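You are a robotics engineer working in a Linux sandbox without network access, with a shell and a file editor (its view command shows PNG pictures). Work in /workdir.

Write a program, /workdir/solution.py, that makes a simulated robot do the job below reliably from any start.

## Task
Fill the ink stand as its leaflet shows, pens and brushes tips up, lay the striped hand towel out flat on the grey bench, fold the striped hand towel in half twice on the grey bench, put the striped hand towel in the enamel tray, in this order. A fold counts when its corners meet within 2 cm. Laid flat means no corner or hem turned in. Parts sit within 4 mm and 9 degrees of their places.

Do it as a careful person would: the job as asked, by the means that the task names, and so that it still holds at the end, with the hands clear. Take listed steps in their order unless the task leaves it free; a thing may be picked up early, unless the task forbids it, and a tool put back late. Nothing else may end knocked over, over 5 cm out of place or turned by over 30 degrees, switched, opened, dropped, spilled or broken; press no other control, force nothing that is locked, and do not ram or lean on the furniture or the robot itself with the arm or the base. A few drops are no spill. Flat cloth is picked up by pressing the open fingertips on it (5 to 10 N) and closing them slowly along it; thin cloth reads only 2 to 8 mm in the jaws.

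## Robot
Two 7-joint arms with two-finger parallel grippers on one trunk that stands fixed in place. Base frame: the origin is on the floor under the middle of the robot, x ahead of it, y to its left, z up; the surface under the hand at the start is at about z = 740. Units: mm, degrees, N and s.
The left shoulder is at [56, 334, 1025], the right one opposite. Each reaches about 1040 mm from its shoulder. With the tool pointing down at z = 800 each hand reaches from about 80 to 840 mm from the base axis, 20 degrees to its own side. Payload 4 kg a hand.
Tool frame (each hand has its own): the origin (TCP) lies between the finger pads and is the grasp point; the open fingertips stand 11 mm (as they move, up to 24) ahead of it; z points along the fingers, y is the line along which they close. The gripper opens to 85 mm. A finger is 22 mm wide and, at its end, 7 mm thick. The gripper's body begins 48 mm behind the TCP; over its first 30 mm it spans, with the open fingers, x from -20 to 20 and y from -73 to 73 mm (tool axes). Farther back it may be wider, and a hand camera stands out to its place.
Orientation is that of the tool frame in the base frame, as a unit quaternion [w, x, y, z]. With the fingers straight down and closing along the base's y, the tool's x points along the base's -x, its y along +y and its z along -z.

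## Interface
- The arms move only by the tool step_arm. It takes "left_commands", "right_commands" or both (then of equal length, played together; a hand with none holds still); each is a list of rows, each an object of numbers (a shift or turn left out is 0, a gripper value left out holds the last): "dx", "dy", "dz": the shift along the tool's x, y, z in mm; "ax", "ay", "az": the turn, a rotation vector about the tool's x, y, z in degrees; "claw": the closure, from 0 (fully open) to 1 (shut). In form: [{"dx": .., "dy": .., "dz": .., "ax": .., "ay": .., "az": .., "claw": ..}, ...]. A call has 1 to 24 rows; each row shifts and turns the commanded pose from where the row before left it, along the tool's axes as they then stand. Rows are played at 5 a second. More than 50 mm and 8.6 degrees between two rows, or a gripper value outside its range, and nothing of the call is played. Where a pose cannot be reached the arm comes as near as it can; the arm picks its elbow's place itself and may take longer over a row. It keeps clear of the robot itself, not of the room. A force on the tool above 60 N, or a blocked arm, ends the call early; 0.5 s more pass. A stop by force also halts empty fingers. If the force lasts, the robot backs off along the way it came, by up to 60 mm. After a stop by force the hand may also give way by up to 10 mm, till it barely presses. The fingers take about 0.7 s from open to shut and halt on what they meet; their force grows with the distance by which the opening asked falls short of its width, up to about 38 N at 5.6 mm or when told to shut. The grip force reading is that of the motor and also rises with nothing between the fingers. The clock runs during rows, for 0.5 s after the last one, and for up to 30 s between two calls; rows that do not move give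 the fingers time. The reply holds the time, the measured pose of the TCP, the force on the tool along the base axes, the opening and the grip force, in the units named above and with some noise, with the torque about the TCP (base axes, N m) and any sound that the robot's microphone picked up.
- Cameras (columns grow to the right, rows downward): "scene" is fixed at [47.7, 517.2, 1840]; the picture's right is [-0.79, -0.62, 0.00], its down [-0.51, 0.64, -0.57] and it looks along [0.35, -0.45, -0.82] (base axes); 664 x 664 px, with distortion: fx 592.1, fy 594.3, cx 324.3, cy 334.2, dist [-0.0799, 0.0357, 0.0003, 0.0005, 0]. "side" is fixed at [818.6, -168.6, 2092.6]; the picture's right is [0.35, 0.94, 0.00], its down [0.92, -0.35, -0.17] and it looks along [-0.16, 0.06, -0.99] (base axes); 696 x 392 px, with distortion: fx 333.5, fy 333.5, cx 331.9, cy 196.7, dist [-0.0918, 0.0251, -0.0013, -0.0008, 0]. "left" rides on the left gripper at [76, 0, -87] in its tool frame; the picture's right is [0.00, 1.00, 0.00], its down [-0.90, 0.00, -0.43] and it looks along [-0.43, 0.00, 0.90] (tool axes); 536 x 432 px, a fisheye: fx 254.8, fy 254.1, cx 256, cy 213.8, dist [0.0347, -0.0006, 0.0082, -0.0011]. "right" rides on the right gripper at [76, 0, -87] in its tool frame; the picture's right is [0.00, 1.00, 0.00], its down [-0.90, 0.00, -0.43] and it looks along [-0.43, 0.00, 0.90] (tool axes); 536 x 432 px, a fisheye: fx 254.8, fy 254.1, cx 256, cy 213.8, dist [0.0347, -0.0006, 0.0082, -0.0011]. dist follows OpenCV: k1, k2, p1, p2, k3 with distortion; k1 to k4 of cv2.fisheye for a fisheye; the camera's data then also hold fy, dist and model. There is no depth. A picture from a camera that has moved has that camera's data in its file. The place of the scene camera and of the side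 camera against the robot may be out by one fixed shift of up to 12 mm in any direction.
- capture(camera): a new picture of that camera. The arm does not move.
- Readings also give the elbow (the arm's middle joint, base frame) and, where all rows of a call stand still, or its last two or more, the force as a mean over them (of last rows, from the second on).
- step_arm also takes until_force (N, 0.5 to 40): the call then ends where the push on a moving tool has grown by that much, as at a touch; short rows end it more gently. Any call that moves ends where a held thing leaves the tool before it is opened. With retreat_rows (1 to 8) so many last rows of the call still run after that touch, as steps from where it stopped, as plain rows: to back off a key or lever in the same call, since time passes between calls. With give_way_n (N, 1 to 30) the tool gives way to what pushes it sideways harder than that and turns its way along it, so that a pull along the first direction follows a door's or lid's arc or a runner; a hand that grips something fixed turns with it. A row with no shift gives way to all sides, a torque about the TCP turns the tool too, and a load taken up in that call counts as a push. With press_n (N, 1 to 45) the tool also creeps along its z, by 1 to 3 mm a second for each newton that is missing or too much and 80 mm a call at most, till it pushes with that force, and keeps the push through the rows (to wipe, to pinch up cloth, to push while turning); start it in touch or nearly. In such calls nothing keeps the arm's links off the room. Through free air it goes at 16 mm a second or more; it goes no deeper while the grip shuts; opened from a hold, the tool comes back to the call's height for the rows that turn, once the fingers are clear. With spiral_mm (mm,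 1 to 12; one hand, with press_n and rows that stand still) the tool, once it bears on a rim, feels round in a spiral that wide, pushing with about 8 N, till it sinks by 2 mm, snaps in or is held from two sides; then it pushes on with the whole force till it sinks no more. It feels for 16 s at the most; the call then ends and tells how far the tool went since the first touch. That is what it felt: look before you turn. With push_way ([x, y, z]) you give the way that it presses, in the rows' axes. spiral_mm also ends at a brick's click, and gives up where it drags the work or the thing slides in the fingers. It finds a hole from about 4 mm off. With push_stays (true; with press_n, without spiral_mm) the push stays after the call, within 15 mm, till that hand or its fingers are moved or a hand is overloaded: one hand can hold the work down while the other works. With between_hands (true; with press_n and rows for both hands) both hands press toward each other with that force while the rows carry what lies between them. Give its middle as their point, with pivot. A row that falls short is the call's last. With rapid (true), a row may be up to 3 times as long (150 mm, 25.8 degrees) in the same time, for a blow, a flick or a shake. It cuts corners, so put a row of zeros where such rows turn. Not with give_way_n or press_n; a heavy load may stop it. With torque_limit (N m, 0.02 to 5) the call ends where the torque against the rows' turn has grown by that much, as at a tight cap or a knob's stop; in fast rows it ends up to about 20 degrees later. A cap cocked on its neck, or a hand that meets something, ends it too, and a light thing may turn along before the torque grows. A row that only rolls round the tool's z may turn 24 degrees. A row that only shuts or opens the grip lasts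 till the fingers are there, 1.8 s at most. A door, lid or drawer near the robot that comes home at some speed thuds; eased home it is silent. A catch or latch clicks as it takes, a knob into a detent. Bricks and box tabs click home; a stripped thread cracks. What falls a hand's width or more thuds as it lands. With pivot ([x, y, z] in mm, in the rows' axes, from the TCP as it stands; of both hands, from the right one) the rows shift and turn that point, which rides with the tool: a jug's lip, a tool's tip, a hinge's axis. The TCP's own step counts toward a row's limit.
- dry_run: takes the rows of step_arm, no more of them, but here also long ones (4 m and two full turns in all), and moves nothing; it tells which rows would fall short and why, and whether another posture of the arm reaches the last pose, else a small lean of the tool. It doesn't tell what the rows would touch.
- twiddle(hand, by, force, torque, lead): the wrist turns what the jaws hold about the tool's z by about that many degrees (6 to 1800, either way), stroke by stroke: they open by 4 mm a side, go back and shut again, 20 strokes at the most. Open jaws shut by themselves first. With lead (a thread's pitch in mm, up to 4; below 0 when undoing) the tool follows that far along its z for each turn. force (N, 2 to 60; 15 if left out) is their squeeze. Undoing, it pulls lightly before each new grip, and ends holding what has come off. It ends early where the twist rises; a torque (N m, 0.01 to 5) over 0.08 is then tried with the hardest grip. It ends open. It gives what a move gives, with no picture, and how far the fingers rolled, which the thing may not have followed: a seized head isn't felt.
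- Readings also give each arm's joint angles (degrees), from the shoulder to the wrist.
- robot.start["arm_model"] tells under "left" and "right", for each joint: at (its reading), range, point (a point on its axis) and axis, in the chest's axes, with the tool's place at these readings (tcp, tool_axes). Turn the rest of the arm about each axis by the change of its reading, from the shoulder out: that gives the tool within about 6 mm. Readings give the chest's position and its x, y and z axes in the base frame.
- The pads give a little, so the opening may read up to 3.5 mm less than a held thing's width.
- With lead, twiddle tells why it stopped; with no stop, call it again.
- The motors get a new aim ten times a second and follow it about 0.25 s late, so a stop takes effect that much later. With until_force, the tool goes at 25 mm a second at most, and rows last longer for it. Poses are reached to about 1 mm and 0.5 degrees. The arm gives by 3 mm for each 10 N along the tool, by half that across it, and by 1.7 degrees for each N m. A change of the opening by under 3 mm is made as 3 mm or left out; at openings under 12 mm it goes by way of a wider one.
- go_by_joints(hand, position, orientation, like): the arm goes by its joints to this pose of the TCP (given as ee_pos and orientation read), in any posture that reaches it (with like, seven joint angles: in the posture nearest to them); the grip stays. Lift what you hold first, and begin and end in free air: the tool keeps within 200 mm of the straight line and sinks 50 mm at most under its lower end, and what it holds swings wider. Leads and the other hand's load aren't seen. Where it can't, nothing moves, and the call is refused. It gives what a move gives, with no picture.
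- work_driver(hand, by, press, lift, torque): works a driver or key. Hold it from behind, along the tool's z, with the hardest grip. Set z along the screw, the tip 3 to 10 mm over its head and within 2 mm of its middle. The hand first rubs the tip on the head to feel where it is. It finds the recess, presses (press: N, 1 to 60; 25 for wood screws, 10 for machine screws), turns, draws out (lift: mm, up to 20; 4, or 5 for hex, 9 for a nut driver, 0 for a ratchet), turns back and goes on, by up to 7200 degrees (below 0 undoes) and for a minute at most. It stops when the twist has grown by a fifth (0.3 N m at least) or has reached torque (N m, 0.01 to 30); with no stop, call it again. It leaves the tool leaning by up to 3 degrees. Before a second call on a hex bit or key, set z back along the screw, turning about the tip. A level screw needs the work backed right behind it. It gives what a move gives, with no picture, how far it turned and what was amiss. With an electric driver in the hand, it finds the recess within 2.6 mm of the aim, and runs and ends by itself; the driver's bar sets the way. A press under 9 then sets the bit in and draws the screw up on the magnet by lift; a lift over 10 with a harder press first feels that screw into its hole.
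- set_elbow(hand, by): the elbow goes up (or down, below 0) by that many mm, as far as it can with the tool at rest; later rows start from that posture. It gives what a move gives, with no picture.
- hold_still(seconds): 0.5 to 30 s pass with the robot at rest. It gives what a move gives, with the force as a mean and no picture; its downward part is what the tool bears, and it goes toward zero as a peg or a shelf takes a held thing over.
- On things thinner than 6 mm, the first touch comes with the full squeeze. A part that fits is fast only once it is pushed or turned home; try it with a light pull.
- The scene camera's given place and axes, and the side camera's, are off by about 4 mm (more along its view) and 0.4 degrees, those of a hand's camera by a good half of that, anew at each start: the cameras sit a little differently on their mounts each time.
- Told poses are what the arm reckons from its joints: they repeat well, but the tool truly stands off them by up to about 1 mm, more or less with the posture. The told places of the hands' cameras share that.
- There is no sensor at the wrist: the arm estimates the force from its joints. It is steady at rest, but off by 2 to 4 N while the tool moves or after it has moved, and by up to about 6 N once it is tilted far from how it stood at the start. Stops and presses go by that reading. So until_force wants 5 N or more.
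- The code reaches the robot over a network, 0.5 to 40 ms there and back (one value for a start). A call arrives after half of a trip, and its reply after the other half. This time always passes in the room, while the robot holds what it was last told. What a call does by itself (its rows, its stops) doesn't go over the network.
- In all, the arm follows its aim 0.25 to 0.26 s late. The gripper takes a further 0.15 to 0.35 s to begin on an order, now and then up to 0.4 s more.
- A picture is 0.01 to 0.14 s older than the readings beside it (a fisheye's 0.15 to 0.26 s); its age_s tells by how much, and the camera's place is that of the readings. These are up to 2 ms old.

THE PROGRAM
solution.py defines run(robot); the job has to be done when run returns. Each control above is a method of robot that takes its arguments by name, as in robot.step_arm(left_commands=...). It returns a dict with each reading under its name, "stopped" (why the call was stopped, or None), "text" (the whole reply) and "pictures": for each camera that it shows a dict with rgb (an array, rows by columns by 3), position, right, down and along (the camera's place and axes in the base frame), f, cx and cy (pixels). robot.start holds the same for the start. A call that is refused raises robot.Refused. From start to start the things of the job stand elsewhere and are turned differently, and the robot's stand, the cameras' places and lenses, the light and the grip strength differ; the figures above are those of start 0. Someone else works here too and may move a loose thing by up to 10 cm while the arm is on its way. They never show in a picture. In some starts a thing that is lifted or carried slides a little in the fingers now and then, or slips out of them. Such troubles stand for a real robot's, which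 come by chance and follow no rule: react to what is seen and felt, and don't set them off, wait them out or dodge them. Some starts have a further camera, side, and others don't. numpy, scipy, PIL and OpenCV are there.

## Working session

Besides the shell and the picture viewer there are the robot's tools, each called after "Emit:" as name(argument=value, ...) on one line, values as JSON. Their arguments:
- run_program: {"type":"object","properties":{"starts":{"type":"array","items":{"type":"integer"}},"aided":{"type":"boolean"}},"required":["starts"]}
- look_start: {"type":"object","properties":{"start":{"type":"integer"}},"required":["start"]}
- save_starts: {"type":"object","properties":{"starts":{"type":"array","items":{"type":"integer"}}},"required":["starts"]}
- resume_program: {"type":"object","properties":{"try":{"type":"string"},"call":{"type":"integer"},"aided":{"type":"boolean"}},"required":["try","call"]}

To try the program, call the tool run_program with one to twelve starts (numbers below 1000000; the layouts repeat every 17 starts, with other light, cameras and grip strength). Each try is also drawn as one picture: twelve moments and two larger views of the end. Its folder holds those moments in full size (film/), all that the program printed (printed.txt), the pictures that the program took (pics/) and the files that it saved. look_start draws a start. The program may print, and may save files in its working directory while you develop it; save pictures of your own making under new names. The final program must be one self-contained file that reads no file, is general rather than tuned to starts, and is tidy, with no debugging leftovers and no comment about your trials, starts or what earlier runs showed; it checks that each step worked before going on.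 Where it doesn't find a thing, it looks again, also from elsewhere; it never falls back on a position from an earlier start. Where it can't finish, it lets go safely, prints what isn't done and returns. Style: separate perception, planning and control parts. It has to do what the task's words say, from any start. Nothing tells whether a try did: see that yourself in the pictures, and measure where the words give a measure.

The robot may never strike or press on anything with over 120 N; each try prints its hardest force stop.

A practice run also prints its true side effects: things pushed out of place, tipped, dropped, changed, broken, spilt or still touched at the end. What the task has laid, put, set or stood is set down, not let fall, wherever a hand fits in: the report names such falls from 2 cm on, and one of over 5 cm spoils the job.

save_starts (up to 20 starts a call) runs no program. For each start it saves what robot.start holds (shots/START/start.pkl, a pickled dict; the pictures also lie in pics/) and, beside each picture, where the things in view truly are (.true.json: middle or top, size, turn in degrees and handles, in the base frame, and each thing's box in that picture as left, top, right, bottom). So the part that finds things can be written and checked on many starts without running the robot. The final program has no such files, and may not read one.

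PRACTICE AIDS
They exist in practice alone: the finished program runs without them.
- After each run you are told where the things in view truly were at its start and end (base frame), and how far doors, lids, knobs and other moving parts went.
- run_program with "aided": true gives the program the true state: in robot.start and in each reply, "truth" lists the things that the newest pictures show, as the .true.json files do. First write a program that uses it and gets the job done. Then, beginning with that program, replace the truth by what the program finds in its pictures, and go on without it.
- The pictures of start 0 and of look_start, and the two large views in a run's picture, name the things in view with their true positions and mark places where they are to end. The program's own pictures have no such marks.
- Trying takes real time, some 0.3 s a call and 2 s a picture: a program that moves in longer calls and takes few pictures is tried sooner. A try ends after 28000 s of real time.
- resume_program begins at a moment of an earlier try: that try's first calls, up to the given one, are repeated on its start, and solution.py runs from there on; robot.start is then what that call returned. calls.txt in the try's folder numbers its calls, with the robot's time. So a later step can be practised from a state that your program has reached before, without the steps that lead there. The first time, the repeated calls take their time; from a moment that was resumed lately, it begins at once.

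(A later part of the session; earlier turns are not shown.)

```bash
cd /workdir && cat src/c0_arm.py src/c1_plan.py src/d_hands.py
```

```text
# --------------------------------------------------------------------------------------
# Planning: the arms' paths and postures
# --------------------------------------------------------------------------------------

UPPER_ARM, FOREARM, HAND_LENGTH = 421.0, 314.0, 309.0


def shoulder(hand):
    return np.array([60.0, 335.0 * SIDE[hand], 1025.0])


def wrist_roll(hand, pose):
    """How far the camera is turned from the way the arm points."""
    pointing = heading(pose.point - pose.axes[:, 2] * HAND_LENGTH - shoulder(hand))
    return abs(facing_and_lean(hand, pose.axes)[0] - pointing)


def reachable(hand, pose, roll=125.0):
    """Whether the arm holds this tool pose with its elbow up and its joints off their ends."""
    span = pose.point - pose.axes[:, 2] * HAND_LENGTH - shoulder(hand)
    length = np.linalg.norm(span)
    if not 262.0 < length < 715.0:
        return False
    bend = np.arccos((length ** 2 + FOREARM ** 2 - UPPER_ARM ** 2) / (2 * length * FOREARM))
    forearm = unit(span) * np.cos(bend) - unit(UP - unit(span) * unit(span)[2]) * np.sin(bend)
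    return angle_between(forearm, pose.axes[:, 2]) < 110.0 and wrist_roll(hand, pose) < roll


def line_of(hand, start, end, rows):
    """Tool poses on the way from one to another, with the roll kept inside the wrist's range."""
    first, last = facing_and_lean(hand, start.axes), facing_and_lean(hand, end.axes)
    poses = []
    for share in np.arange(1, rows + 1) / rows:
        angles = first + (last - first) * share
        poses.append(Pose(start.point + (end.point - start.point) * share, tool_axes(angles[0], angles[1:])))
    return poses


def rows_needed(hand, start, end, step):
    change = facing_and_lean(hand, end.axes) - facing_and_lean(hand, start.axes)
    swing = np.hypot(abs(change[0]) + 0.5 * np.linalg.norm(change[1:]), np.linalg.norm(change[1:]))
    return int(max(1, np.ceil(np.linalg.norm(end.point - start.point) / step), np.ceil(swing / 8.0)))


def path_through(hand, poses, step=45.0):
    """One pose per row, from the first of these poses through the others."""
    return [pose for start, end in zip(poses, poses[1:]) for pose in line_of(hand, start, end, rows_needed(hand, start, end, step))]


class Arm:
    """An arm's kinematics. The robot follows rows with the least joint motion, so its elbow drifts."""

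    def __init__(self, start, hand):
        model = start["arm_model"][hand]
        chest = Pose(np.array(start["chest position"], float), np.array(start["chest axes"], float).T)
        self.side, self.told, self.limits = SIDE[hand], np.array(model["at"], float), np.array(model["range"], float)
        self.points, self.axes = chest.place(model["point"]), np.array(model["axis"], float) @ chest.axes.T
        self.tool = Pose(chest.place(model["tcp"]), chest.axes @ np.array(model["tool_axes"], float).T)

    def links(self, joints):
        """The tool's pose, and a point on each joint's axis with its direction."""
        frame, points, axes = Pose(np.zeros(3), np.eye(3)), [], []
        for point, axis, swing in zip(self.points, self.axes, turn(self.axes * (joints - self.told)[:, None])):
            points.append(frame.place(point))
            axes.append(frame.axes @ axis)
            frame = Pose(frame.place(point - swing @ point), frame.axes @ swing)
        return Pose(frame.place(self.tool.point), frame.axes @ self.tool.axes), np.array(points), np.array(axes)

    def followed(self, joints, goal):
        """The joints after a short move of the tool to `goal`."""
        for _ in range(3):
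            tool, points, axes = self.links(joints)
            jacobian = np.vstack([np.cross(axes, tool.point - points).T / 1000.0, axes.T])
            miss = np.r_[(goal.point - tool.point) / 1000.0, Rotation.from_matrix(goal.axes @ tool.axes.T).as_rotvec()]
            joints = joints + np.degrees(jacobian.T @ np.linalg.solve(jacobian @ jacobian.T + 1e-4 * np.eye(6), miss))
        return joints

    def swing_axes(self, span):
        """Across the line from shoulder to wrist: the way up, and the way outward."""
        top = unit(UP - unit(span) * unit(span)[2])
        return np.array([top, self.side * np.cross(top, unit(span))])

    def posture(self, pose, swivel, wrist_sign):
        """The joints for a tool pose, with the elbow swung outward by `swivel` and the wrist bent one way or the other."""
        span = pose.point - pose.axes[:, 2] * HAND_LENGTH - self.points[1]
        cos = np.clip((UPPER_ARM ** 2 + span @ span - FOREARM ** 2) / (2 * UPPER_ARM * np.linalg.norm(span)), -1.0, 1.0)
        upper = unit(span) * cos + way(swivel) @ self.swing_axes(span) * np.sqrt(1.0 - cos ** 2)
        wanted = [UP, upper, span - upper * UPPER_ARM, pose.axes[:, 2], pose.axes[:, 0]]
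        joints = np.zeros(7)
        joints[1::2] = np.array([angle_between(*wanted[index:index + 2]) for index in range(3)]) * [1.0, 1.0, wrist_sign]
        for index in range(4):
            tool, points, axes = self.links(joints)
            now, goal, axis = (points[3] - points[1], points[5] - points[3], tool.axes[:, 2], tool.axes[:, 0])[index], wanted[index + 1], axes[2 * index]
            joints[2 * index] = heading([now @ goal - (now @ axis) * (goal @ axis), np.cross(now, goal) @ axis])
        return self.followed(joints, pose)

    def strain(self, joints, path, wall):
        """How near a path comes to the joints' ends, the wall or a straight wrist. Under 0 it is easy, from 10 on it would fail."""
        worst = -10.0
        for pose in path:
            joints = self.followed(joints, pose)
            tool, points, _ = self.links(joints)
            swivel = heading(self.swing_axes(points[5] - points[1]) @ (points[3] - points[1]))
            slack = np.minimum(joints - self.limits[:, 0], self.limits[:, 1] - joints) * [0.4, 1.0, 0.4, 2.0, 0.4, 2.0, 0.4]
            worst = max(worst, 11.0 - slack.min(), 0.25 * (wall + 125.0 - points[3, 1]), 0.25 * (abs(swivel - 15.0) - 38.0),
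                        0.5 * (16.0 - abs(joints[5])), 3.0 * np.linalg.norm(tool.point - pose.point) - 10.0)
            if worst > 40.0:
                break
        return float(worst)

    def best_posture(self, joints, path, wall):
        """The posture at the first pose of a path from which it goes best, and its strain; nearer to `joints` is better."""
        postures = [self.posture(path[0], swivel, sign) for swivel in (20.0, 5.0, 35.0, -12.0, 48.0) for sign in (1.0, -1.0)]
        postures = [posture for posture in postures if abs(posture[4]) < 140.0] or postures
        strains = [self.strain(posture, path, wall) for posture in postures]
        best = np.argmin([max(strain, -3.0) + 0.02 * abs(posture - joints).max() + 0.1 * index
                          for index, (strain, posture) in enumerate(zip(strains, postures))])
        return postures[best], strains[best]


# --------------------------------------------------------------------------------------
# Planning: clearance and grips
# --------------------------------------------------------------------------------------

def hand_points(opening):
    """Points on the outside of a hand and its camera, in the tool frame."""
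    half, tip = opening / 2, FINGER_REACH - 13.0 * (opening / 85.0) ** 3
    finger = np.vstack([box_points((-11, half, tip - 38), (11, half + 7, tip), 3),
                        box_points((-15, half, tip - 62), (15, half + 26, tip - 42), 3),
                        box_points((-20, 10, -78), (20, 50 + half * 0.55, -52), 3)])
    body = [ring_points(radius, z, 10) for radius, z in ((39, -85), (40, -110), (44, -140), (46, -180), (46, -230), (50, -300))]
    return np.vstack([finger, finger * [1, -1, 1], *body, CAMERA_MOUNT + box_points((-21, -21, -26), (21, 21, 14), 3)])


class Relief:
    """A height map of all that the hands have to keep clear of."""

    CELL = 4.0

    def __init__(self, scene, without=None, towel=True):
        self.plan = plan = Plan([], (60.0, -1000.0), (1150.0, 760.0), BENCH_Z, self.CELL)
        bench = scene.resample(scene.bench, plan)
        known = np.zeros(bench.shape, bool)
        heights = np.full(bench.shape, BENCH_Z, np.float32)

        def add(mask, top):
            heights[mask] = np.maximum(heights, top)[mask]
            known[grown(mask, 14 / self.CELL)] = True

        if scene.board is not None:
            add(plan.inside(footprint(scene.board, scene.board_size)), BOARD_TOP)
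        if scene.tray is not None:
            add(plan.inside(footprint(scene.tray, TRAY_SIZE + 6.0)), TRAY_TOP)
        if scene.stand is not None:
            add(plan.inside(footprint(scene.stand, STAND_SIZE + 4.0)), STAND_TOP)
            for part in scene.seated - {without}:
                seat = scene.seat_of(part)
                if part.shape is BOTTLE:
                    add(plan.inside(footprint(seat, (32.0, 32.0))), SEAT_Z + 39.0)
                add(plan.near(seat.point, {BOTTLE: 12.0, POT: 19.0, PEN: 10.0}[part.shape]), SEAT_Z + part.shape.height)
        for part, spots in scene.spots.items():
            if part.shape is not PEN and spots and part not in scene.seated:
                add(plan.near(spots[0], 27.0), BENCH_Z if part is without else scene.floor_under(spots[0]) + part.shape.height)
        if scene.towel is not None:
            cloth = scene.resample(scene.towel, plan)
            rise = np.minimum(85.0, 15.0 + 2.0 * self.CELL * ndimage.distance_transform_edt(cloth))
            add(cloth, BENCH_Z + rise * towel)
        if scene.leaflet is not None:
            local = scene.leaflet.local(np.dstack([plan.xy, heights]))
            add((local[..., 0] > -5.0) & (local[..., 0] < 280.0) & (np.abs(local[..., 1]) < 225.0), BENCH_Z + np.minimum(2.05 * (local[..., 0] + 5.0), 275.0))
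        add(opened(shrunk(bench, 3) & scene.resample(scene.plan.seen & ~scene.bare, plan) & ~known, 2), BENCH_Z + 50.0)
        self.wall = float(plan.xy[bench][:, 1].min())
        heights[plan.xy[..., 1] < self.wall + 30.0] = 2000.0
        self.heights = heights
        free = bench & (heights < BENCH_Z + 1.0) & scene.resample(scene.plan.seen, plan)
        self.room = (ndimage.distance_transform_edt(free) * self.CELL).astype(np.float32)

    def clearance(self, pose, points):
        """The least height of these tool points above what lies under them."""
        world = pose.place(points)
        cells = np.clip(np.round((world[:, :2] - self.plan.low) / self.CELL).astype(int), 0, np.array(self.heights.shape) - 1)
        return float((world[:, 2] - self.heights[cells[:, 0], cells[:, 1]]).min())

    def free_places(self, room, cost, count=150):
        """Bare places of the bench with so much room around them, the cheapest first."""
        places, rooms = self.plan.xy[::4, ::4].reshape(-1, 2), self.room[::4, ::4].ravel()
        places, rooms = places[rooms >= room], rooms[rooms >= room]
        return places[np.argsort(cost(places, rooms))][:count]


def crossing_level(hand, start, goal, relief, points):
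    """The height at which a hand can go straight from above one pose to above another."""
    across = path_through(hand, [start.at_height(BENCH_Z), start.at_height(BENCH_Z), goal.at_height(BENCH_Z)], 8.0)
    return BENCH_Z + 22.0 - min(relief.clearance(pose, points) for pose in across)


def swing_route(hand, arm, joints, start, goals, level, relief, points):
    """A way by the joints from above `start` to above the first goal, into the posture that suits all goals best."""
    for higher in (0.0, 30.0, 65.0, 110.0, 170.0):
        leaving, arrival = (pose.at_height(max(pose.point[2], level + higher)) for pose in (start, goals[0]))
        first = joints
        for pose in path_through(hand, [start, leaving]):
            first = arm.followed(first, pose)
        last, strain = arm.best_posture(first, [arrival] + path_through(hand, [arrival, *goals]), relief.wall)
        swing = [arm.links(first + (last - first) * share)[0] for share in np.linspace(0.0, 1.0, 30)]
        if min(relief.clearance(pose, points) for pose in swing) > 20.0:
            return leaving, arrival, last, strain
    return None


def camera_above(hand, point, height, facing, tilt=0.0):
    """The tool pose that puts its camera this high over a point, the wrist leaning away from the camera by `tilt`."""
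    axes = tool_axes(facing, -tilt * way(facing))
    return Pose(at(point, BENCH_Z + height) - axes @ CAMERA_MOUNT, axes)


def viewpoint(hand, relief, point, height, facing=None, tilts=(0.0, 15.0, -12.0, 28.0), load=None):
    """A tool pose that is in reach and clear of things, with the camera over a point; None if there is none."""
    points = hand_points(85.0) if load is None else np.vstack([hand_points(20.0), load])
    if facing is None:
        facing = heading(at(point, 0.0) - shoulder(hand))
    for higher in (0.0, 50.0, 100.0, 160.0):
        for turned in (0.0, 40.0, -40.0, 80.0, -80.0, 115.0, -115.0):
            for tilt in tilts:
                pose = camera_above(hand, point, height + higher, facing + turned, tilt)
                if reachable(hand, pose) and relief.clearance(pose, points) > 20.0:
                    return pose
    return None


@dataclass
class Grip:
    """A hand's hold on a part: the tool's frame in the part's frame."""
    hand: str
    part: Part
    tool: Pose
    opening: float

    def tool_for(self, frame):
        return Pose(frame.place(self.tool.point), frame.axes @ self.tool.axes)

    def part_in(self, tool):
        axes = tool.axes @ self.tool.axes.T
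        return Pose(tool.point - axes @ self.tool.point, axes)

    @property
    def load(self):
        return self.tool.local(np.vstack([*self.part.shape.pieces, UP * self.part.shape.height]))


def on_its_side(frame):
    """The same axis as `frame`, rolled so that x points down and y is level."""
    axis = frame.axes[:, 2]
    level = unit(np.cross(UP, axis))
    return Pose(frame.point, np.array([np.cross(level, axis), level, axis]).T)


def standing_grips(hand, part):
    """From above, on the upper part of the body."""
    return [Grip(hand, part, Pose(UP * 47.0, tool_axes(facing)), part.shape.width + 22.0)
            for facing in range(0, 360, 90 if part.shape is BOTTLE else 15)]


def lying_grips(hand, part, frame, floor, slanted):
    """Across a lying part. A slanted grip comes from the side of its top, so that the hand can then stand it up."""
    grips = []
    for angle, flip in ((40.0, 1.0),) if slanted else ((90.0, 1.0), (90.0, -1.0)):
        cos, sin = way(angle)
        along = {(PEN, True): 62.0, (PEN, False): 60.0, (BOTTLE, True): 37.0, (BOTTLE, False): 20.0, (POT, True): 38.0, (POT, False): 26.0}[part.shape, slanted]
        axes = np.array([[-cos * flip, 0.0, -sin * flip], [0.0, flip, 0.0], [sin, 0.0, -cos]]).T
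        lowest = -(frame.axes @ axes @ box_points((-11, 0, 0), (11, 0, FINGER_REACH)).T)[2].min()
        above = max(8.0, floor + 1.5 + lowest - frame.place(UP * (along - 11.0 * slanted))[2])
        grips.append(Grip(hand, part, Pose(np.array([-above, 0.0, along]), axes), part.shape.width + (16.0 if part.shape is PEN else 22.0)))
    return grips


def best_grip(grips, frame, relief, least=-1.0):
    """Of the grips in reach, the one with the most room for the hand and the least roll of the wrist."""
    scored = []
    for grip in grips:
        tool = grip.tool_for(frame)
        if reachable(grip.hand, tool):
            rooms = [relief.clearance(tool, hand_points(grip.opening + more)) for more in (0.0, 14.0)]
            if rooms[0] > least:
                scored.append((min(rooms[0], 5.0) + 0.3 * min(rooms[1], 5.0) - 0.03 * wrist_roll(grip.hand, tool), grip))
    return max(scored, key=lambda entry: entry[0])[1] if scored else None


def resting_place(grip, relief, near, floor_lying, lying, avoid=()):
    """Where the held part can be set down so that the right hand can take it on from there."""
    part, hand = grip.part, grip.hand

    def cost(places, rooms):
        return 0.25 * np.linalg.norm(places - near[:2], axis=1) - np.minimum(rooms, 90.0)

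    for place in relief.free_places(45.0, cost, 400):
        if any(distance(place, spot) < 60.0 for spot in avoid) or not 330.0 < distance(place, shoulder("right")) < 640.0:
            continue
        if lying:
            frames = [lying_frame(place - way(angle) * part.shape.height / 2, floor_lying, angle) for angle in (-90, -60, -120, -30, -150, 0, 180)]
        else:
            frames = [level_frame(place, BENCH_Z, angle) for angle in range(0, 360, 30)]
            frames.sort(key=lambda frame: wrist_roll(hand, grip.tool_for(frame)))
        for frame in frames:
            tool = grip.tool_for(frame)
            if not reachable(hand, tool, 115.0):
                continue
            points = np.vstack([hand_points(grip.opening), grip.load])
            own_low = tool.place(points)[:, 2].min() - BENCH_Z
            if relief.clearance(tool, points) < min(own_low, 10.0) - 0.5:
                continue
            if not lying or best_grip(lying_grips("right", part, frame, BENCH_Z, True), frame, relief) is not None:
                return frame
    return None


def seating_frame(grip, scene, relief, opening):
    """The part's frame in its seat, turned so that the hand has room. A pen's flats go square to the stand."""
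    part = grip.part
    base = facing_and_lean(grip.hand, grip.tool_for(level_frame((0.0, 0.0), 0.0, 0.0)).axes)[0]
    if part.shape is PEN:
        facings = (-60.0, -120.0, -90.0, -75.0, -105.0) if opening > 12.1 else (-90.0, -75.0, -105.0, -60.0)
    else:
        facings = (0.0, 90.0, -90.0)
    frames = [scene.seat_of(part, facing - base) for facing in facings]
    body = hand_points(grip.opening)
    body = body[body[:, 2] < -30.0]
    frames = [frame for frame in frames if reachable(grip.hand, grip.tool_for(frame), 135.0)]
    return max(frames, key=lambda frame: min(8.0, relief.clearance(grip.tool_for(frame), body)), default=None)


def towel_in_the_way(scene):
    """Whether the towel lies on the stand or against a part that is still to be seated."""
    if scene.towel is None:
        return False
    plan, reach = scene.plan, np.zeros_like(scene.towel)
    if scene.stand is None:
        return True
    reach |= plan.inside(footprint(scene.stand, STAND_SIZE + 8.0))
    for part, spots in scene.spots.items():
        if part.shape is not PEN and part not in scene.seated:
            if not spots:
                return True
            reach |= plan.near(spots[0], 40.0)
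    return plan.area(reach & scene.towel) > 60.0


def towel_handles(scene):
    """Points well inside the heap, away from the stand and the parts, to lift it by."""
    plan, cloth = scene.plan, scene.towel.copy()
    if scene.stand is not None:
        cloth &= ~plan.inside(footprint(scene.stand, STAND_SIZE + 50.0))
    for spots in scene.spots.values():
        if spots:
            cloth &= ~plan.near(spots[0], 45.0)
    depth, handles = ndimage.distance_transform_edt(cloth), []
    while depth.max() > 0 and len(handles) < 4:
        handles.append(plan.xy.reshape(-1, 2)[depth.argmax()])
        depth[plan.near(handles[-1], 45.0)] = 0
    return handles


def towel_siding(scene):
    """A bare place for the heap while the stand is filled, and the way in which it has the most room."""
    relief = Relief(scene, towel=False)
    taken = relief.room == 0
    if scene.stand is not None:
        lane = level_frame(scene.stand.place([25.0, -150.0, 0.0]), BENCH_Z, scene.stand.yaw)
        taken |= relief.plan.inside(footprint(lane, (90.0, 110.0)))
    room = ndimage.distance_transform_edt(~taken) * relief.CELL
    places = relief.plan.xy
    span = np.linalg.norm(places - shoulder("right")[:2], axis=-1)
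    score = np.where((span > 290.0) & (span < 640.0), np.minimum(room, 130.0) - 0.04 * span, -1000.0)
    place = places.reshape(-1, 2)[score.argmax()]
    angle = max(range(0, 180, 15), key=lambda angle: relief.plan.values(room, place + np.outer([-60.0, 60.0], way(angle))).min())
    return place, way(angle)


# --------------------------------------------------------------------------------------
# Control: the arms
# --------------------------------------------------------------------------------------

class Hands:
    """Plays paths of tool poses on the arms and keeps track of the commanded poses."""

    ROWS_PER_CALL = 24

    def __init__(self, robot):
        self.robot = robot
        self.reading = robot.start
        self.arms = {hand: Arm(robot.start, hand) for hand in HANDS}
        self.aim = {hand: self.pose(hand) for hand in HANDS}

    def pose(self, hand):
        w, x, y, z = self.reading[hand + "_orientation"]
        return Pose(np.array(self.reading[hand + "_ee_pos"], float), Rotation.from_quat([x, y, z, w]).as_matrix())

    def joints(self, hand):
        return np.array(self.reading[hand + "_joint angles"], float)

    def opening(self, hand):
        return float(self.reading[hand + "_gripper_width"])

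    def force(self, hand):
        return np.array(self.reading[hand + "_wrist_force"], float)

    def picture(self, camera):
        return self.robot.capture(camera=camera)["pictures"][camera]

    def rest(self, seconds=0.5):
        self.reading = {**self.reading, **self.robot.hold_still(seconds=seconds)}

    def forget_press(self, hands):
        """After a press the commanded pose is not known; in free air it is the measured one."""
        for hand in hands:
            self.aim[hand] = Pose(self.pose(hand).point, self.aim[hand].axes)

    def swing(self, hand, goal, joints):
        """Go by the joints into a posture, in as many parts as keep each near a straight line."""
        arm, first = self.arms[hand], self.joints(hand)
        bulge = np.linalg.norm(arm.links((first + joints) / 2)[0].point - (self.aim[hand].point + goal.point) / 2)
        parts = 1 + int(np.sqrt(bulge / 95.0))
        for part in range(1, parts + 1):
            like = first + (joints - first) * part / parts
            pose = goal if part == parts else arm.links(like)[0]
            x, y, z, w = Rotation.from_matrix(pose.axes).as_quat().tolist()
            try:
                reply = self.robot.go_by_joints(hand=hand, position=pose.point.tolist(), orientation=[w, x, y, z], like=like.tolist())
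            except self.robot.Refused:
                continue
            self.reading = {**self.reading, **reply}
            self.aim[hand] = self.pose(hand)
            if reply["stopped"]:
                return

    def play(self, paths, openings=None, **options):
        """Play one pose per row for each hand in `paths`; return why it stopped, or None."""
        length = len(next(iter(paths.values())))
        for first in range(0, length, self.ROWS_PER_CALL):
            commands = {}
            for hand, path in paths.items():
                rows = []
                for index in range(first, min(length, first + self.ROWS_PER_CALL)):
                    last, pose = self.aim[hand], path[index]
                    swing = Rotation.from_matrix(last.axes.T @ pose.axes).as_rotvec(degrees=True)
                    row = dict(zip(("dx", "dy", "dz", "ax", "ay", "az"), map(float, [*last.local(pose.point), *swing])))
                    if openings is not None:
                        row["claw"] = float(np.clip(1.0 - openings[index] / 85.0, 0.0, 1.0))
                    rows.append(row)
                    self.aim[hand] = pose
                commands[hand + "_commands"] = rows
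            self.reading = self.robot.step_arm(**commands, **options)
            stopped = self.reading["stopped"] or ("out of reach" if "out of reach" in self.reading["text"] else None)
            for hand in paths:
                if stopped:
                    self.aim[hand] = self.pose(hand)
                elif "press_n" in options:
                    self.aim[hand] = Pose(self.pose(hand).point, self.aim[hand].axes)
            if stopped:
                return stopped
        return None

    def follow(self, routes, step=45.0, opening=None, **options):
        """Go through waypoints in straight lines; the hands pass theirs at the same time."""
        paths = {hand: [] for hand in routes}
        last = dict(self.aim)
        for waypoints in zip(*routes.values()):
            goals = dict(zip(routes, waypoints))
            rows = max(rows_needed(hand, last[hand], goals[hand], step) for hand in routes)
            for hand in routes:
                paths[hand] += line_of(hand, last[hand], goals[hand], rows)
            last.update(goals)
        length = len(next(iter(paths.values())))
        return self.play(paths, None if opening is None else [opening] * length, **options)

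    def move(self, hand, *waypoints, **options):
        return self.follow({hand: waypoints}, **options)

    def stay(self, hands, rows, opening=None, **options):
        paths = {hand: [self.aim[hand]] * rows for hand in hands}
        return self.play(paths, None if opening is None else [opening] * rows, **options)
```

```bash
cd /workdir && cat src/e1_work.py src/e2_stand.py src/z_log.py src/y2.py tl.py
```

```text
class Unfinished(Exception):
    """A step of the job could not be done."""


class Worker:
    """Looking and moving about over the bench, for all steps of the job."""

    PARKED = {"left": Pose(np.array([380.0, 490.0, 1080.0]), tool_axes(-20.0)),
              "right": Pose(np.array([420.0, -390.0, 1080.0]), tool_axes(15.0))}

    def __init__(self, robot):
        self.hands = Hands(robot)
        self.mount_error = {hand: np.zeros(6) for hand in HANDS}
        self.bench_tone = {hand: None for hand in HANDS}
        self.scene = None

    def look(self, hand):
        """A picture is a little older than its readings, so the arm first comes to rest."""
        hands = self.hands
        hands.rest()
        view = View(hands.picture(hand), hands.pose(hand), hands.opening(hand), self.mount_error[hand], self.bench_tone[hand])
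        if self.bench_tone[hand] is None:
            self.bench_tone[hand] = view.bench_tone
        return view

    def reach(self, hand, goal, relief, load=None, opening=None, then=()):
        """Go up as far as the things on the way ask for, across, and down; tell whether the hand arrived.

        Where that, or the poses to come in `then`, would strain the arm, it crosses by its joints into a better posture.
        """
        hands, arm, start = self.hands, self.hands.arms[hand], self.hands.aim[hand]
        points = hand_points(85.0) if load is None else np.vstack([hand_points(40.0), load])
        level = crossing_level(hand, start, goal, relief, points) if relief else 1060.0
        waypoints = [pose.at_height(level) for pose in (start, goal) if pose.point[2] < level] + [goal]
        strain = arm.strain(hands.joints(hand), path_through(hand, [start, *waypoints, *then]), relief.wall) if relief else 0.0
        route = swing_route(hand, arm, hands.joints(hand), start, [goal, *then], level, relief, points) if strain > 0.0 else None
        if strain > 0: note("strain", hand, strain, route and route[3], route and route[2])
        if route is not None and route[3] < strain - 2.0:
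            leaving, arrival, joints, _ = route
            if leaving.point[2] > start.point[2] + 1.0:
                hands.move(hand, leaving)
            hands.swing(hand, arrival, joints)
            if distance(hands.aim[hand].point, goal.point) < 10.0 and angle_between(hands.aim[hand].axes[:, 2], goal.axes[:, 2]) < 5.0:
                waypoints = [goal]
            else:
                waypoints = [hands.aim[hand].at_height(max(level, hands.aim[hand].point[2])), goal.at_height(max(level, goal.point[2])), goal]
        if len(waypoints) > 1 and strain > 0.0 and hands.move(hand, *waypoints[:-1], opening=opening):
            return False
        return hands.move(hand, *waypoints[-1 if strain > 0.0 else 0:], opening=opening) is None

    def make_way_for(self, hand, relief):
        other = "left" if hand == "right" else "right"
        if np.linalg.norm(self.hands.aim[other].point - self.PARKED[other].point) > 20.0:
            self.reach(other, self.PARKED[other], relief)

    def travel(self, hand, goal, relief, load=None, opening=None, then=()):
        """Move one hand with the other out of its way."""
        self.make_way_for(hand, relief)
        return self.reach(hand, goal, relief, load, opening, then)

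    def look_down(self, hand, point, height, relief, **options):
        pose = viewpoint(hand, relief, point, height, **options)
        if pose is None:
            return None
        load = options.get("load")
        self.travel(hand, pose, relief, load, opening=85.0 if load is None else None)
        return self.look(hand)

    def survey(self, aside=0.0):
        """Look over the whole bench from three places; `aside` shifts them for another try."""
        hands = self.hands
        relief = Relief(self.scene) if self.scene else None
        left, right, middle = (camera_above(hand, (x + 0.4 * aside, y + aside), 440.0, 0.0, 15.0)
                               for hand, x, y in (("left", 480.0, 280.0), ("right", 480.0, -350.0), ("right", 490.0, -70.0)))
        self.reach("right", right, relief, opening=85.0)
        self.reach("left", left, relief, opening=85.0)
        views = [self.look("left"), self.look("right")]
        hands.follow({"left": [self.PARKED["left"]], "right": [middle]})
        views.append(self.look("right"))
        self.scene = read_scene(views, self.scene.seated if self.scene else set())
        return self.scene

    def pinch(self, tools, opening, inward=None):
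        """Press the open fingertips on the cloth and close them slowly; tell whether every hand has hold of it.

        `inward` gives for each hand a level shift, made while the jaws close.
        """
        hands, rows = self.hands, int(opening / 6.0) + 1
        hands.follow({hand: [tool] for hand, tool in tools.items()}, until_force=10.0)
        hands.stay(tools, 3, press_n=7.0)
        shares = np.arange(1, rows + 1) / rows
        paths = {hand: [hands.aim[hand].shifted(at(inward[hand], 0.0) * share if inward else 0.0) for share in shares] for hand in tools}
        hands.play(paths, opening * (1.0 - shares), press_n=7.0)
        if max(hands.opening(hand) for hand in tools) > 4.5:
            hands.stay(tools, 4, opening=0.0, press_n=3.0)
        hands.follow({hand: [hands.aim[hand].shifted(UP * 12.0)] for hand in tools})
        hands.forget_press(tools)
        return all(0.5 < hands.opening(hand) < 18.0 for hand in tools)


class StandFiller:
    """The first step: every part into its seat, in the leaflet's order."""

    def __init__(self, worker):
        self.worker, self.hands = worker, worker.hands
        self.calibrated = False

    @property
    def scene(self):
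        return self.worker.scene

    def run(self):
        for attempt in range(4):
            if self.scene.stand is None and attempt:
                self.worker.survey(aside=40.0 * (-1) ** attempt)
            elif towel_in_the_way(self.scene):
                self.move_towel_aside()
        if self.scene.stand is None:
            raise Unfinished("the ink stand was not found")
        self.calibrate()
        for _ in range(3):
            for part in PARTS:
                if part not in self.scene.seated:
                    self.seat(part)
            if self.check():
                return
        raise Unfinished("not in the ink stand: " + ", ".join(part.name for part in PARTS if part not in self.scene.seated))

    def move_towel_aside(self):
        worker, hands, scene = self.worker, self.hands, self.scene
        relief, (place, along) = Relief(scene), towel_siding(scene)
        for handle in towel_handles(scene):
            facings = [heading(at(handle, 0.0) - shoulder("right")) + turned for turned in (0.0, 45.0, -45.0, 90.0, -90.0)]
            tools = [Pose(at(handle, BENCH_Z + 28.0), tool_axes(facing)) for facing in facings]
            solid = Relief(scene, towel=False)
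            tool = max(tools, key=lambda tool: min(4.0, solid.clearance(tool, hand_points(45.0))))
            if not (reachable("right", tool) and worker.travel("right", tool.at_height(BENCH_Z + 115.0), relief, opening=40.0)):
                continue
            hands.move("right", tool.at_height(BENCH_Z + 45.0), until_force=8.0)
            if hands.pose("right").point[2] < BENCH_Z + 56.0 and worker.pinch({"right": tool}, 40.0):
                high = BENCH_Z + 430.0
                over = Pose(at(place - along * 15.0, high), tool_axes(heading(at(place, 0.0) - shoulder("right"))))
                if hands.move("right", tool.at_height(high), over, step=25.0) is None:
                    hands.move("right", over.at_height(BENCH_Z + 200.0), Pose(at(place + along * 35.0, BENCH_Z + 55.0), over.axes), step=25.0)
                break
            hands.move("right", tool.at_height(BENCH_Z + 115.0), opening=40.0)
        hands.stay(["right"], 2, opening=55.0)
        worker.survey()

    def find_stand_in(self, view):
        """Fit the stand in one view, from where it was or else from where its colour shows."""
        rough = find_stand(Plan.around([view], self.scene.stand.point, 260.0, STAND_TOP, 2.0))
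        fits = [fit_stand([view], start) for start in (self.scene.stand, rough) if start is not None]
        stand, _, agreeing = max(fits, key=lambda fit: fit[2])
        return stand if agreeing > 0.22 else None

    def look_at_stand(self, load=None):
        """Update the stand's frame from a close look; return that view, or None."""
        for higher in (0.0, 90.0, 40.0):
            stand = self.scene.stand
            view = self.worker.look_down("right", stand.point, 215.0 + higher, Relief(self.scene), facing=stand.yaw, load=load)
            found = self.find_stand_in(view) if view else None
            if found is not None:
                self.scene.stand = found
                if distance(found.point, stand.point) < 30.0:
                    return view
        return None

    def calibrate(self):
        """Find how the right camera sits on its mount, from views of the empty stand."""
        worker = self.worker
        for _ in range(3):
            first = self.look_at_stand()
            stand, relief = self.scene.stand, Relief(self.scene)
            views = [first] + [worker.look_down("right", stand.place(shift), height, relief, facing=stand.yaw + turned)
                               for shift, height, turned in (((-10, 0, 0), 215.0, 90.0), ((-20, 0, 0), 300.0, 0.0), ((-15, -20, 0), 230.0, -75.0))]
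            stand, error, agreeing = fit_stand([view for view in views if view is not None], stand, calibrate=True)
            note("calibrate", stand, error, agreeing)
            if agreeing > 0.3:
                self.scene.stand, worker.mount_error["right"] = stand, error
                return

    def examine(self, part, spot):
        """The frame of a part near `spot`, from two close looks; None if it does not show there."""
        worker, relief = self.worker, Relief(self.scene)
        for _ in range(3):
            hand = "right" if distance(spot, shoulder("right")) < 690.0 else "left"
            options = {"facing": 90.0, "tilts": (25.0, 10.0, 0.0)} if part.shape is PEN and hand == "right" else {}
            first = worker.look_down(hand, spot, 225.0, relief, **options)
            if first is None:
                return None
            spots = loose_spots(part, [first], self.scene, spot - 140.0, spot + 140.0)
            seen = min(spots[:2], key=lambda other: distance(other, spot), default=spot)
            if distance(seen, spot) > 35.0:
                spot = seen
                continue
            beside = Pose(first.tool.point + first.tool.axes[:, 0] * 60.0, first.tool.axes)
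            if not (reachable(hand, beside) and relief.clearance(beside, hand_points(85.0)) > 15.0):
                beside = first.tool.shifted(-first.tool.axes[:, 0] * 45.0 + UP * 25.0)
            self.hands.move(hand, beside)
            frame = fit_part(part, [first, worker.look(hand)], seen)
            note("examine", part, frame)
            if frame is not None:
                self.scene.spots[part] = [frame.place(UP * min(part.shape.height / 2, PEN_SHAFT / 2))[:2]]
                return frame
            if not spots:
                return None
        return None

    def locate(self, part):
        """Look for a part where it was; then survey again, from elsewhere, and under the towel."""
        for attempt in range(4):
            if attempt == 2 and self.scene.towel is not None:
                self.move_towel_aside()
            elif attempt:
                stand = self.scene.stand
                self.worker.survey(aside=(0.0, 45.0, -45.0)[attempt - 1])
                self.scene.stand = self.scene.stand or stand
            for spot in list(self.scene.spots.get(part, []))[:3]:
                frame = self.examine(part, spot)
                if frame is not None:
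                    return frame
        return None

    def seat(self, part):
        """Take a part to its seat. One that lies badly, or is out of the right hand's reach, is first set down anew."""
        for _ in range(9):
            frame = self.locate(part)
            if frame is None:
                return
            scene, middle = self.scene, frame.place(UP * part.shape.height / 2)
            if tilt_of(frame) < 8.0 and np.linalg.norm(frame.point - scene.seat_of(part).point) < 7.0:
                scene.seated.add(part)
                return
            relief, floor = Relief(scene, without=part), scene.floor_under(middle)
            if tilt_of(frame) < 45.0 and part.shape is not PEN:
                floors = {scene.floor_under(middle + at(way(angle) * 19.0, 0.0)) for angle in range(0, 360, 45)}
                level = len(floors) == 1 and tilt_of(frame) < 5.0
                if level and abs(frame.point[2] - floor) < 9.0:
                    frame = frame.at_height(floor)
                choices = [(standing_grips("right", part), "seat" if level else "stand"), (standing_grips("left", part), "stand")]
            else:
                frame = on_its_side(frame)
                if part.shape is PEN and abs(tilt_of(frame) - 90.0) < 3.0:
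                    frame = frame.at_height(min((BENCH_Z + 6.0, BOARD_TOP + 6.0, BOARD_TOP + 15.0, frame.point[2] + 0.0),
                                                key=lambda z: abs(z - frame.point[2]) or 4.0))
                choices = [(lying_grips("right", part, frame, floor, True), "seat" if part.shape is PEN else "stand")]
                if part.shape is not PEN:
                    choices.append((lying_grips("left", part, frame, floor, True), "stand"))
                choices += [(lying_grips(hand, part, frame, floor, False), "lay") for hand in ("right", "left")]
            solid = Relief(scene, without=part, towel=False)
            plans = ((best_grip(grips, frame, heights, least), then)
                     for heights, least in ((relief, -1.0), (solid, -1.0), (solid, -30.0)) for grips, then in choices)
            grip, then = next((plan for plan in plans if plan[0] is not None), (None, None))
            note("plan", part, grip and grip.hand, then)
            if grip is None:
                return
            if not self.pick(grip, frame, relief):
                continue
            if then == "seat" and self.insert(grip):
                scene.seated.add(part)
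                return
            self.set_down(grip, lying=then == "lay" or part.shape is PEN)

    def holds(self, grip):
        """Whether the part is between the fingers as it was gripped."""
        width = grip.part.shape.width
        return width - 3.5 < self.hands.opening(grip.hand) < width + 3.5

    def pick(self, grip, frame, relief):
        hands, hand, tool = self.hands, grip.hand, grip.tool_for(frame)
        above = tool.shifted(UP * (25.0 if grip.part.shape is PEN else 42.0))
        if not self.worker.travel(hand, above, relief, opening=grip.opening, then=[tool]):
            return False
        hands.move(hand, tool, until_force=9.0)
        if hands.pose(hand).point[2] < tool.point[2] + 6.0:
            grip.tool = Pose(frame.local(hands.aim[hand].point), grip.tool.axes)
            hands.stay([hand], 3, opening=0.0)
            if self.holds(grip):
                hands.move(hand, tool.shifted(UP * 14.0), step=14.0)
                if self.holds(grip):
                    return True
        hands.stay([hand], 2, opening=grip.opening)
        hands.move(hand, above.shifted(UP * 20.0))
        return False

    def let_go(self, grip):
        """Open a little and leave the part without brushing it."""
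        hands, hand = self.hands, grip.hand
        hands.stay([hand], 3, opening=grip.part.shape.width + 13.0)
        tool = hands.aim[hand]
        upright = tilt_of(grip.part_in(tool)) < 45.0
        back = -tool.axes[:, 2] * 48.0 if upright else UP * 45.0
        hands.move(hand, tool.shifted(back), step=16.0)

    def set_down(self, grip, lying):
        """Put the held part on a bare place of the bench, by touch, as it may have slid in the fingers."""
        hands, hand, part = self.hands, grip.hand, grip.part
        relief, tried = Relief(self.scene, without=part), []
        load = np.vstack([grip.load, grip.load - hands.aim[hand].axes.T @ UP * 15.0])
        for _ in range(4):
            self.scene.spots[part] = [hands.pose(hand).point[:2]]
            if hands.opening(hand) < 2.0:
                return
            frame = resting_place(grip, relief, hands.aim[hand].point, BENCH_Z + part.shape.width / 2, lying, tried)
            if frame is None:
                break
            tool = grip.tool_for(frame)
            tried.append(frame.place(UP * min(part.shape.height, PEN_SHAFT) / 2)[:2])
            if self.worker.travel(hand, tool.shifted(UP * 38.0), relief, load, then=[tool]) and hands.opening(hand) > 2.0:
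                self.scene.spots[part] = [tried[-1]]
                break
        hands.move(hand, hands.aim[hand].at_height(BENCH_Z + 5.0), until_force=6.0)
        self.let_go(grip)

    def insert(self, grip):
        """Lower the held part into its seat; tell whether it is in."""
        hands, hand, part = self.hands, grip.hand, grip.part
        for _ in range(3):
            if not self.holds(grip) or self.look_at_stand(grip.load) is None or not self.holds(grip):
                return False
            relief = Relief(self.scene, without=part)
            frame = seating_frame(grip, self.scene, relief, hands.opening(hand))
            if frame is None:
                return False
            seated = grip.tool_for(frame)
            beside = self.scene.stand.axes[:, 1] * (17.0 if part.shape is PEN else 0.0)
            over = seated.shifted(beside + UP * (STAND_TOP - SEAT_Z + 12.0))
            if not (self.worker.travel(hand, over, relief, grip.load, then=[seated]) and self.holds(grip)):
                return False
            sunk = self.lower_pen(grip, frame) if part.shape is PEN else self.lower_bottle(grip, seated)
            if sunk:
                self.let_go(grip)
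                note("seated", part)
                return True
            hands.move(hand, hands.aim[hand].shifted(UP * 30.0), step=15.0)
            hands.forget_press([hand])
        return False

    def press_down(self, hand, force, **options):
        self.hands.stay([hand], 3, press_n=force, push_way=(self.hands.aim[hand].axes.T @ -UP).tolist(), **options)

    def lower_bottle(self, grip, seated):
        """One that lands on the rim is eased in by a spiral. One that has slid in the fingers is home higher up."""
        hands, hand = self.hands, grip.hand
        hands.move(hand, seated.shifted(-UP * 5.0), until_force=6.0)
        landed = hands.pose(hand).point[2]
        note("touch", grip.part, landed - seated.point[2])
        if self.holds(grip) and landed > seated.point[2] + 7.0:
            self.press_down(hand, 9.0, spiral_mm=5.0)
            note("spiral", grip.part, hands.pose(hand).point[2] - seated.point[2])
        return hands.pose(hand).point[2] < max(seated.point[2] + 13.0, landed - 13.0)

    def lower_pen(self, grip, frame):
        """Stand the pen beside its hole, so that one picture shows both on one level, then shift it by what that shows."""
        hands, hand, part = self.hands, grip.hand, grip.part
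        if hands.move(hand, hands.aim[hand].shifted(-UP * 20.0), until_force=6.0) is None:
            return False
        note("touch", part, STAND_TOP - grip.part_in(hands.pose(hand)).point[2])
        view = self.worker.look(hand)
        foot, hole = find_foot(view, part, grip.part_in(view.tool).point), find_hole(view, frame.point)
        note("sight", part, foot is not None and foot - grip.part_in(view.tool).point, hole is not None and hole - frame.point, float(find_hole.score))
        if foot is None or hole is None:
            return False
        on_rim = Pose(view.tool.point + hole - foot, hands.aim[hand].axes)
        hands.move(hand, hands.aim[hand].shifted(UP * 7.0), on_rim.shifted(UP * 7.0), on_rim.shifted(UP * 4.0), step=9.0)
        note("touch", part, "over")
        hands.move(hand, on_rim.shifted(-UP * 25.0), until_force=6.0)
        note("touch", part, on_rim.point[2] - hands.pose(hand).point[2])
        if self.holds(grip) and 1.5 < on_rim.point[2] - hands.pose(hand).point[2] < 16.0:
            self.press_down(hand, 11.0)
            note("spiral", part, on_rim.point[2] - hands.pose(hand).point[2])
        return on_rim.point[2] - hands.pose(hand).point[2] > 13.0

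    def check(self):
        """Look at the filled stand from its front; whatever does not show in its seat is no longer counted in."""
        scene = self.scene
        self.look_at_stand()
        view = self.worker.look_down("right", scene.stand.place([-75.0, 0.0, 0.0]), 330.0, Relief(scene), facing=scene.stand.yaw, tilts=(20.0, 10.0, 0.0))
        for part in list(scene.seated):
            if view is not None and not shows_seated(view, scene, part):
                note("not seated", part)
                scene.seated.discard(part)
                scene.spots[part] = [scene.seat_of(part).point[:2]]
        return len(scene.seated) == len(PARTS)


import sys as _sys, os as _os, re as _re, pickle as _pickle, time as _time
np.set_printoptions(precision=1, suppress=True, linewidth=220)
_logf = open('log.txt', 'w', buffering=1)
_print = print
def log(*a): _print(*a, file=_logf)
try: RUN, START = [int(a) for a in _re.findall(r'\d+', _os.path.basename(_os.getcwd()))[:2]]
except Exception: RUN = START = 0
LIMIT = 700
class Spy:
    def __init__(s, robot):
        if 'arm_model' not in robot.start: robot.start.update({k: v for k, v in _pickle.load(open('/workdir/shots/%d/start.pkl' % (START % 17), 'rb')).items() if k in ('arm_model',)})
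        s.r = robot; s.start = robot.start; s.Refused = robot.Refused; s.n = 0; s.T = {}; s.last = robot.start; s.note(robot.start); s.t0 = _time.time()
    def note(s, o):
        for t in o.get('truth') or []: s.T[t['name']] = t
    def step_arm(s, **k):
        if s.last['t'] - s.start['t'] > LIMIT: raise TimeoutError('limit')
        o = s.r.step_arm(**k); s.n += 1; s.note(o); s.last = o
        opt = {a: (np.round(b, 2).tolist()) for a, b in k.items() if not a.endswith('_commands')}
        for h in HANDS:
            if h + '_commands' in k:
                ex = [l[:110] for l in o['text'].split('\n') if ('out of reach' in l or 'first touch' in l or 'sound' in l or 'short' in l or 'clear of' in l)]
                el = o[h + '_elbow']; s.wall = s.T['grey bench']['top'][1] - 590 if 'grey bench' in s.T else -9999
                if el[2] < 1000 or el[1] < s.wall + 130: ex.append('ELBOW %s' % el)
                log('  #%d t%.0f %s' % (s.n, o['t'], h[0].upper()), len(k[h + '_commands']), np.array(o[h + '_ee_pos']), 'w%.1f' % o[h + '_gripper_width'], 'F', np.array(o[h + '_wrist_force']), opt or '', (o['stopped'] or '')[8:90], *ex)
        return o
    def capture(s, camera):
        o = s.r.capture(camera=camera); s.n += 1; s.note(o)
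        rec = {k: v for k, v in s.last.items() if k.endswith(('_pos', '_orientation', '_width', 'angles'))}
        rec['truth'] = o.get('truth'); rec['tag'] = _sys._getframe(3).f_code.co_name + '<' + _sys._getframe(4).f_code.co_name; W = getattr(s, 'worker', None)
        if W and camera in HANDS: rec['mount'] = W.mount_error[camera]; rec['bench'] = W.bench_tone[camera]
        _pickle.dump(rec, open('cap%03d.pkl' % s.n, 'wb'))
        log('  #%d cap' % s.n, camera, rec['tag'], 'wall %.0f' % (_time.time() - s.t0))
        return o
    def __getattr__(s, n):
        f = getattr(s.r, n)
        def g(**k):
            try: o = f(**k)
            except s.Refused as e: log('* REFUSED', n, str(e)[:300]); raise
            s.n += 1; s.note(o); s.last = {**s.last, **o}
            if n != 'hold_still': log('  #%d t%.0f' % (s.n, o.get('t', 0)), n, k.get('hand'), np.array(k.get('like', [])), np.array(o.get('%s_joint angles' % k.get('hand'), [])), o.get('stopped'))
            return o
        return g

def note(what, *a):
    T = SPY.T; out = []; part = None
    for x in a:
        if isinstance(x, Part): part = x; out.append(x.colour)
        elif isinstance(x, Pose):
            t = T.get(part.name if part else 'ink stand')
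            c = x.place(UP * part.shape.height / 2) if part else x.point - UP * 13
            out.append('%s yaw %.1f tilt %.0f' % (c, x.yaw, tilt_of(x)))
            if t: out.append('ERR %s %.1f' % (c - t['centre'], wrap(x.yaw - t['yaw'], 90)))
        elif isinstance(x, np.ndarray): out.append(np.array2string(x, precision=2))
        elif isinstance(x, float): out.append('%.2f' % x)
        else: out.append(x)
    if what == 'examine': out.append('c%.2f' % getattr(fit_part, 'miss', 0))
    if part and what in ('touch', 'spiral', 'seated', 'not seated', 'sight') and part.name in T and 'ink stand' in T:
        t, st = T[part.name], T['ink stand']; F = level_frame(st['centre'], SEAT_Z + part.shape.height / 2, st['yaw'] + 90)
        out.append('TRUE off %s yaw %d tilt %d stand %s %s' % (F.local(t['centre']) - at(part.seat, 0), t['yaw'] - st['yaw'], t['tilt'], st['centre'][:2], st['yaw']))
    log('*', what, *out)
def run(robot):
    global SPY
    SPY=robot=Spy(robot); W=robot.worker=Worker(robot)
    W.survey()
    try: StandFiller(W).run(); log('* DONE')
    except Unfinished as e: log('* UNFINISHED',e)
    except Exception:
        import traceback; log('* CRASH', traceback.format_exc()); return
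    W.survey()
import glob,pickle,json,os,sys,re
from PIL import Image
for _f in ['a_head']+sorted(os.path.basename(f)[:-3] for f in glob.glob('/workdir/src/[bc][0-9]*.py')): exec(compile(open('/workdir/src/%s.py'%_f).read(),_f,'exec'))
np.set_printoptions(precision=2,suppress=True,linewidth=220)
def caps(run,start):
    d='/workdir/runs/%03d_start%d/'%(run,start)
    P=sorted(f for f in glob.glob(d+'pics/*.png') if '/000_' not in f); C=sorted(glob.glob(d+'cap*.pkl'),key=lambda f:int(re.findall(r'cap(\d+)',f)[0]))
    P=sorted(P,key=lambda f:int(os.path.basename(f).split('_')[0]))[-len(C):] if C else []
    out=[]
    for p,c in zip(P,C):
        r=pickle.load(open(c,'rb')); r['file']=p; r['hand']=p.split('_')[-1][:-4]; r['n']=int(re.findall(r'cap(\d+)',c)[0]); r['T']={t['name']:t for t in r['truth'] or []}; out.append(r)
    return out
def mkview(r,bench=None,mount=None):
    pic=json.load(open(r['file'].replace('.png','.json'))); pic['rgb']=np.array(Image.open(r['file']).convert('RGB')); h=r['hand']
    w,x,y,z=r[h+'_orientation']
    v=View(pic,Pose(np.array(r[h+'_ee_pos']),Rotation.from_quat([x,y,z,w]).as_matrix()),r[h+'_gripper_width'],r.get('mount') if mount is None else mount,r.get('bench') if bench is None else bench); v.rec=r; return v
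def views(run,start,want=None):
    B={}; out=[]
    for r in caps(run,start):
        if r['hand'] not in HANDS: continue
        if want and r['hand'] in B and not want(r): continue
        v=mkview(r,B.get(r['hand'])); B.setdefault(r['hand'],v.bench_tone)
        if not want or want(r): out.append(v)
    return out
def tone_rgb(t):
    g=t[...,0]-(t[...,1]+t[...,2])/3; return np.uint8(np.clip(np.exp(np.stack([g+t[...,1],g,g+t[...,2]],-1))*125,0,255))
def show(ims,out='/workdir/v/a.png',cols=4,flip=False):
    ims=[i[::-1,::-1] if flip else i for i in ims]
    h=max(i.shape[0] for i in ims); w=max(i.shape[1] for i in ims); W=np.zeros((h*((len(ims)+cols-1)//cols),w*cols,3),np.uint8)
    for k,i in enumerate(ims): W[k//cols*h:k//cols*h+i.shape[0],k%cols*w:k%cols*w+i.shape[1]]=i
    Image.fromarray(W).save(out)
S13=[0,1,2,3,4,7,8,10,12,13,14,16]
```

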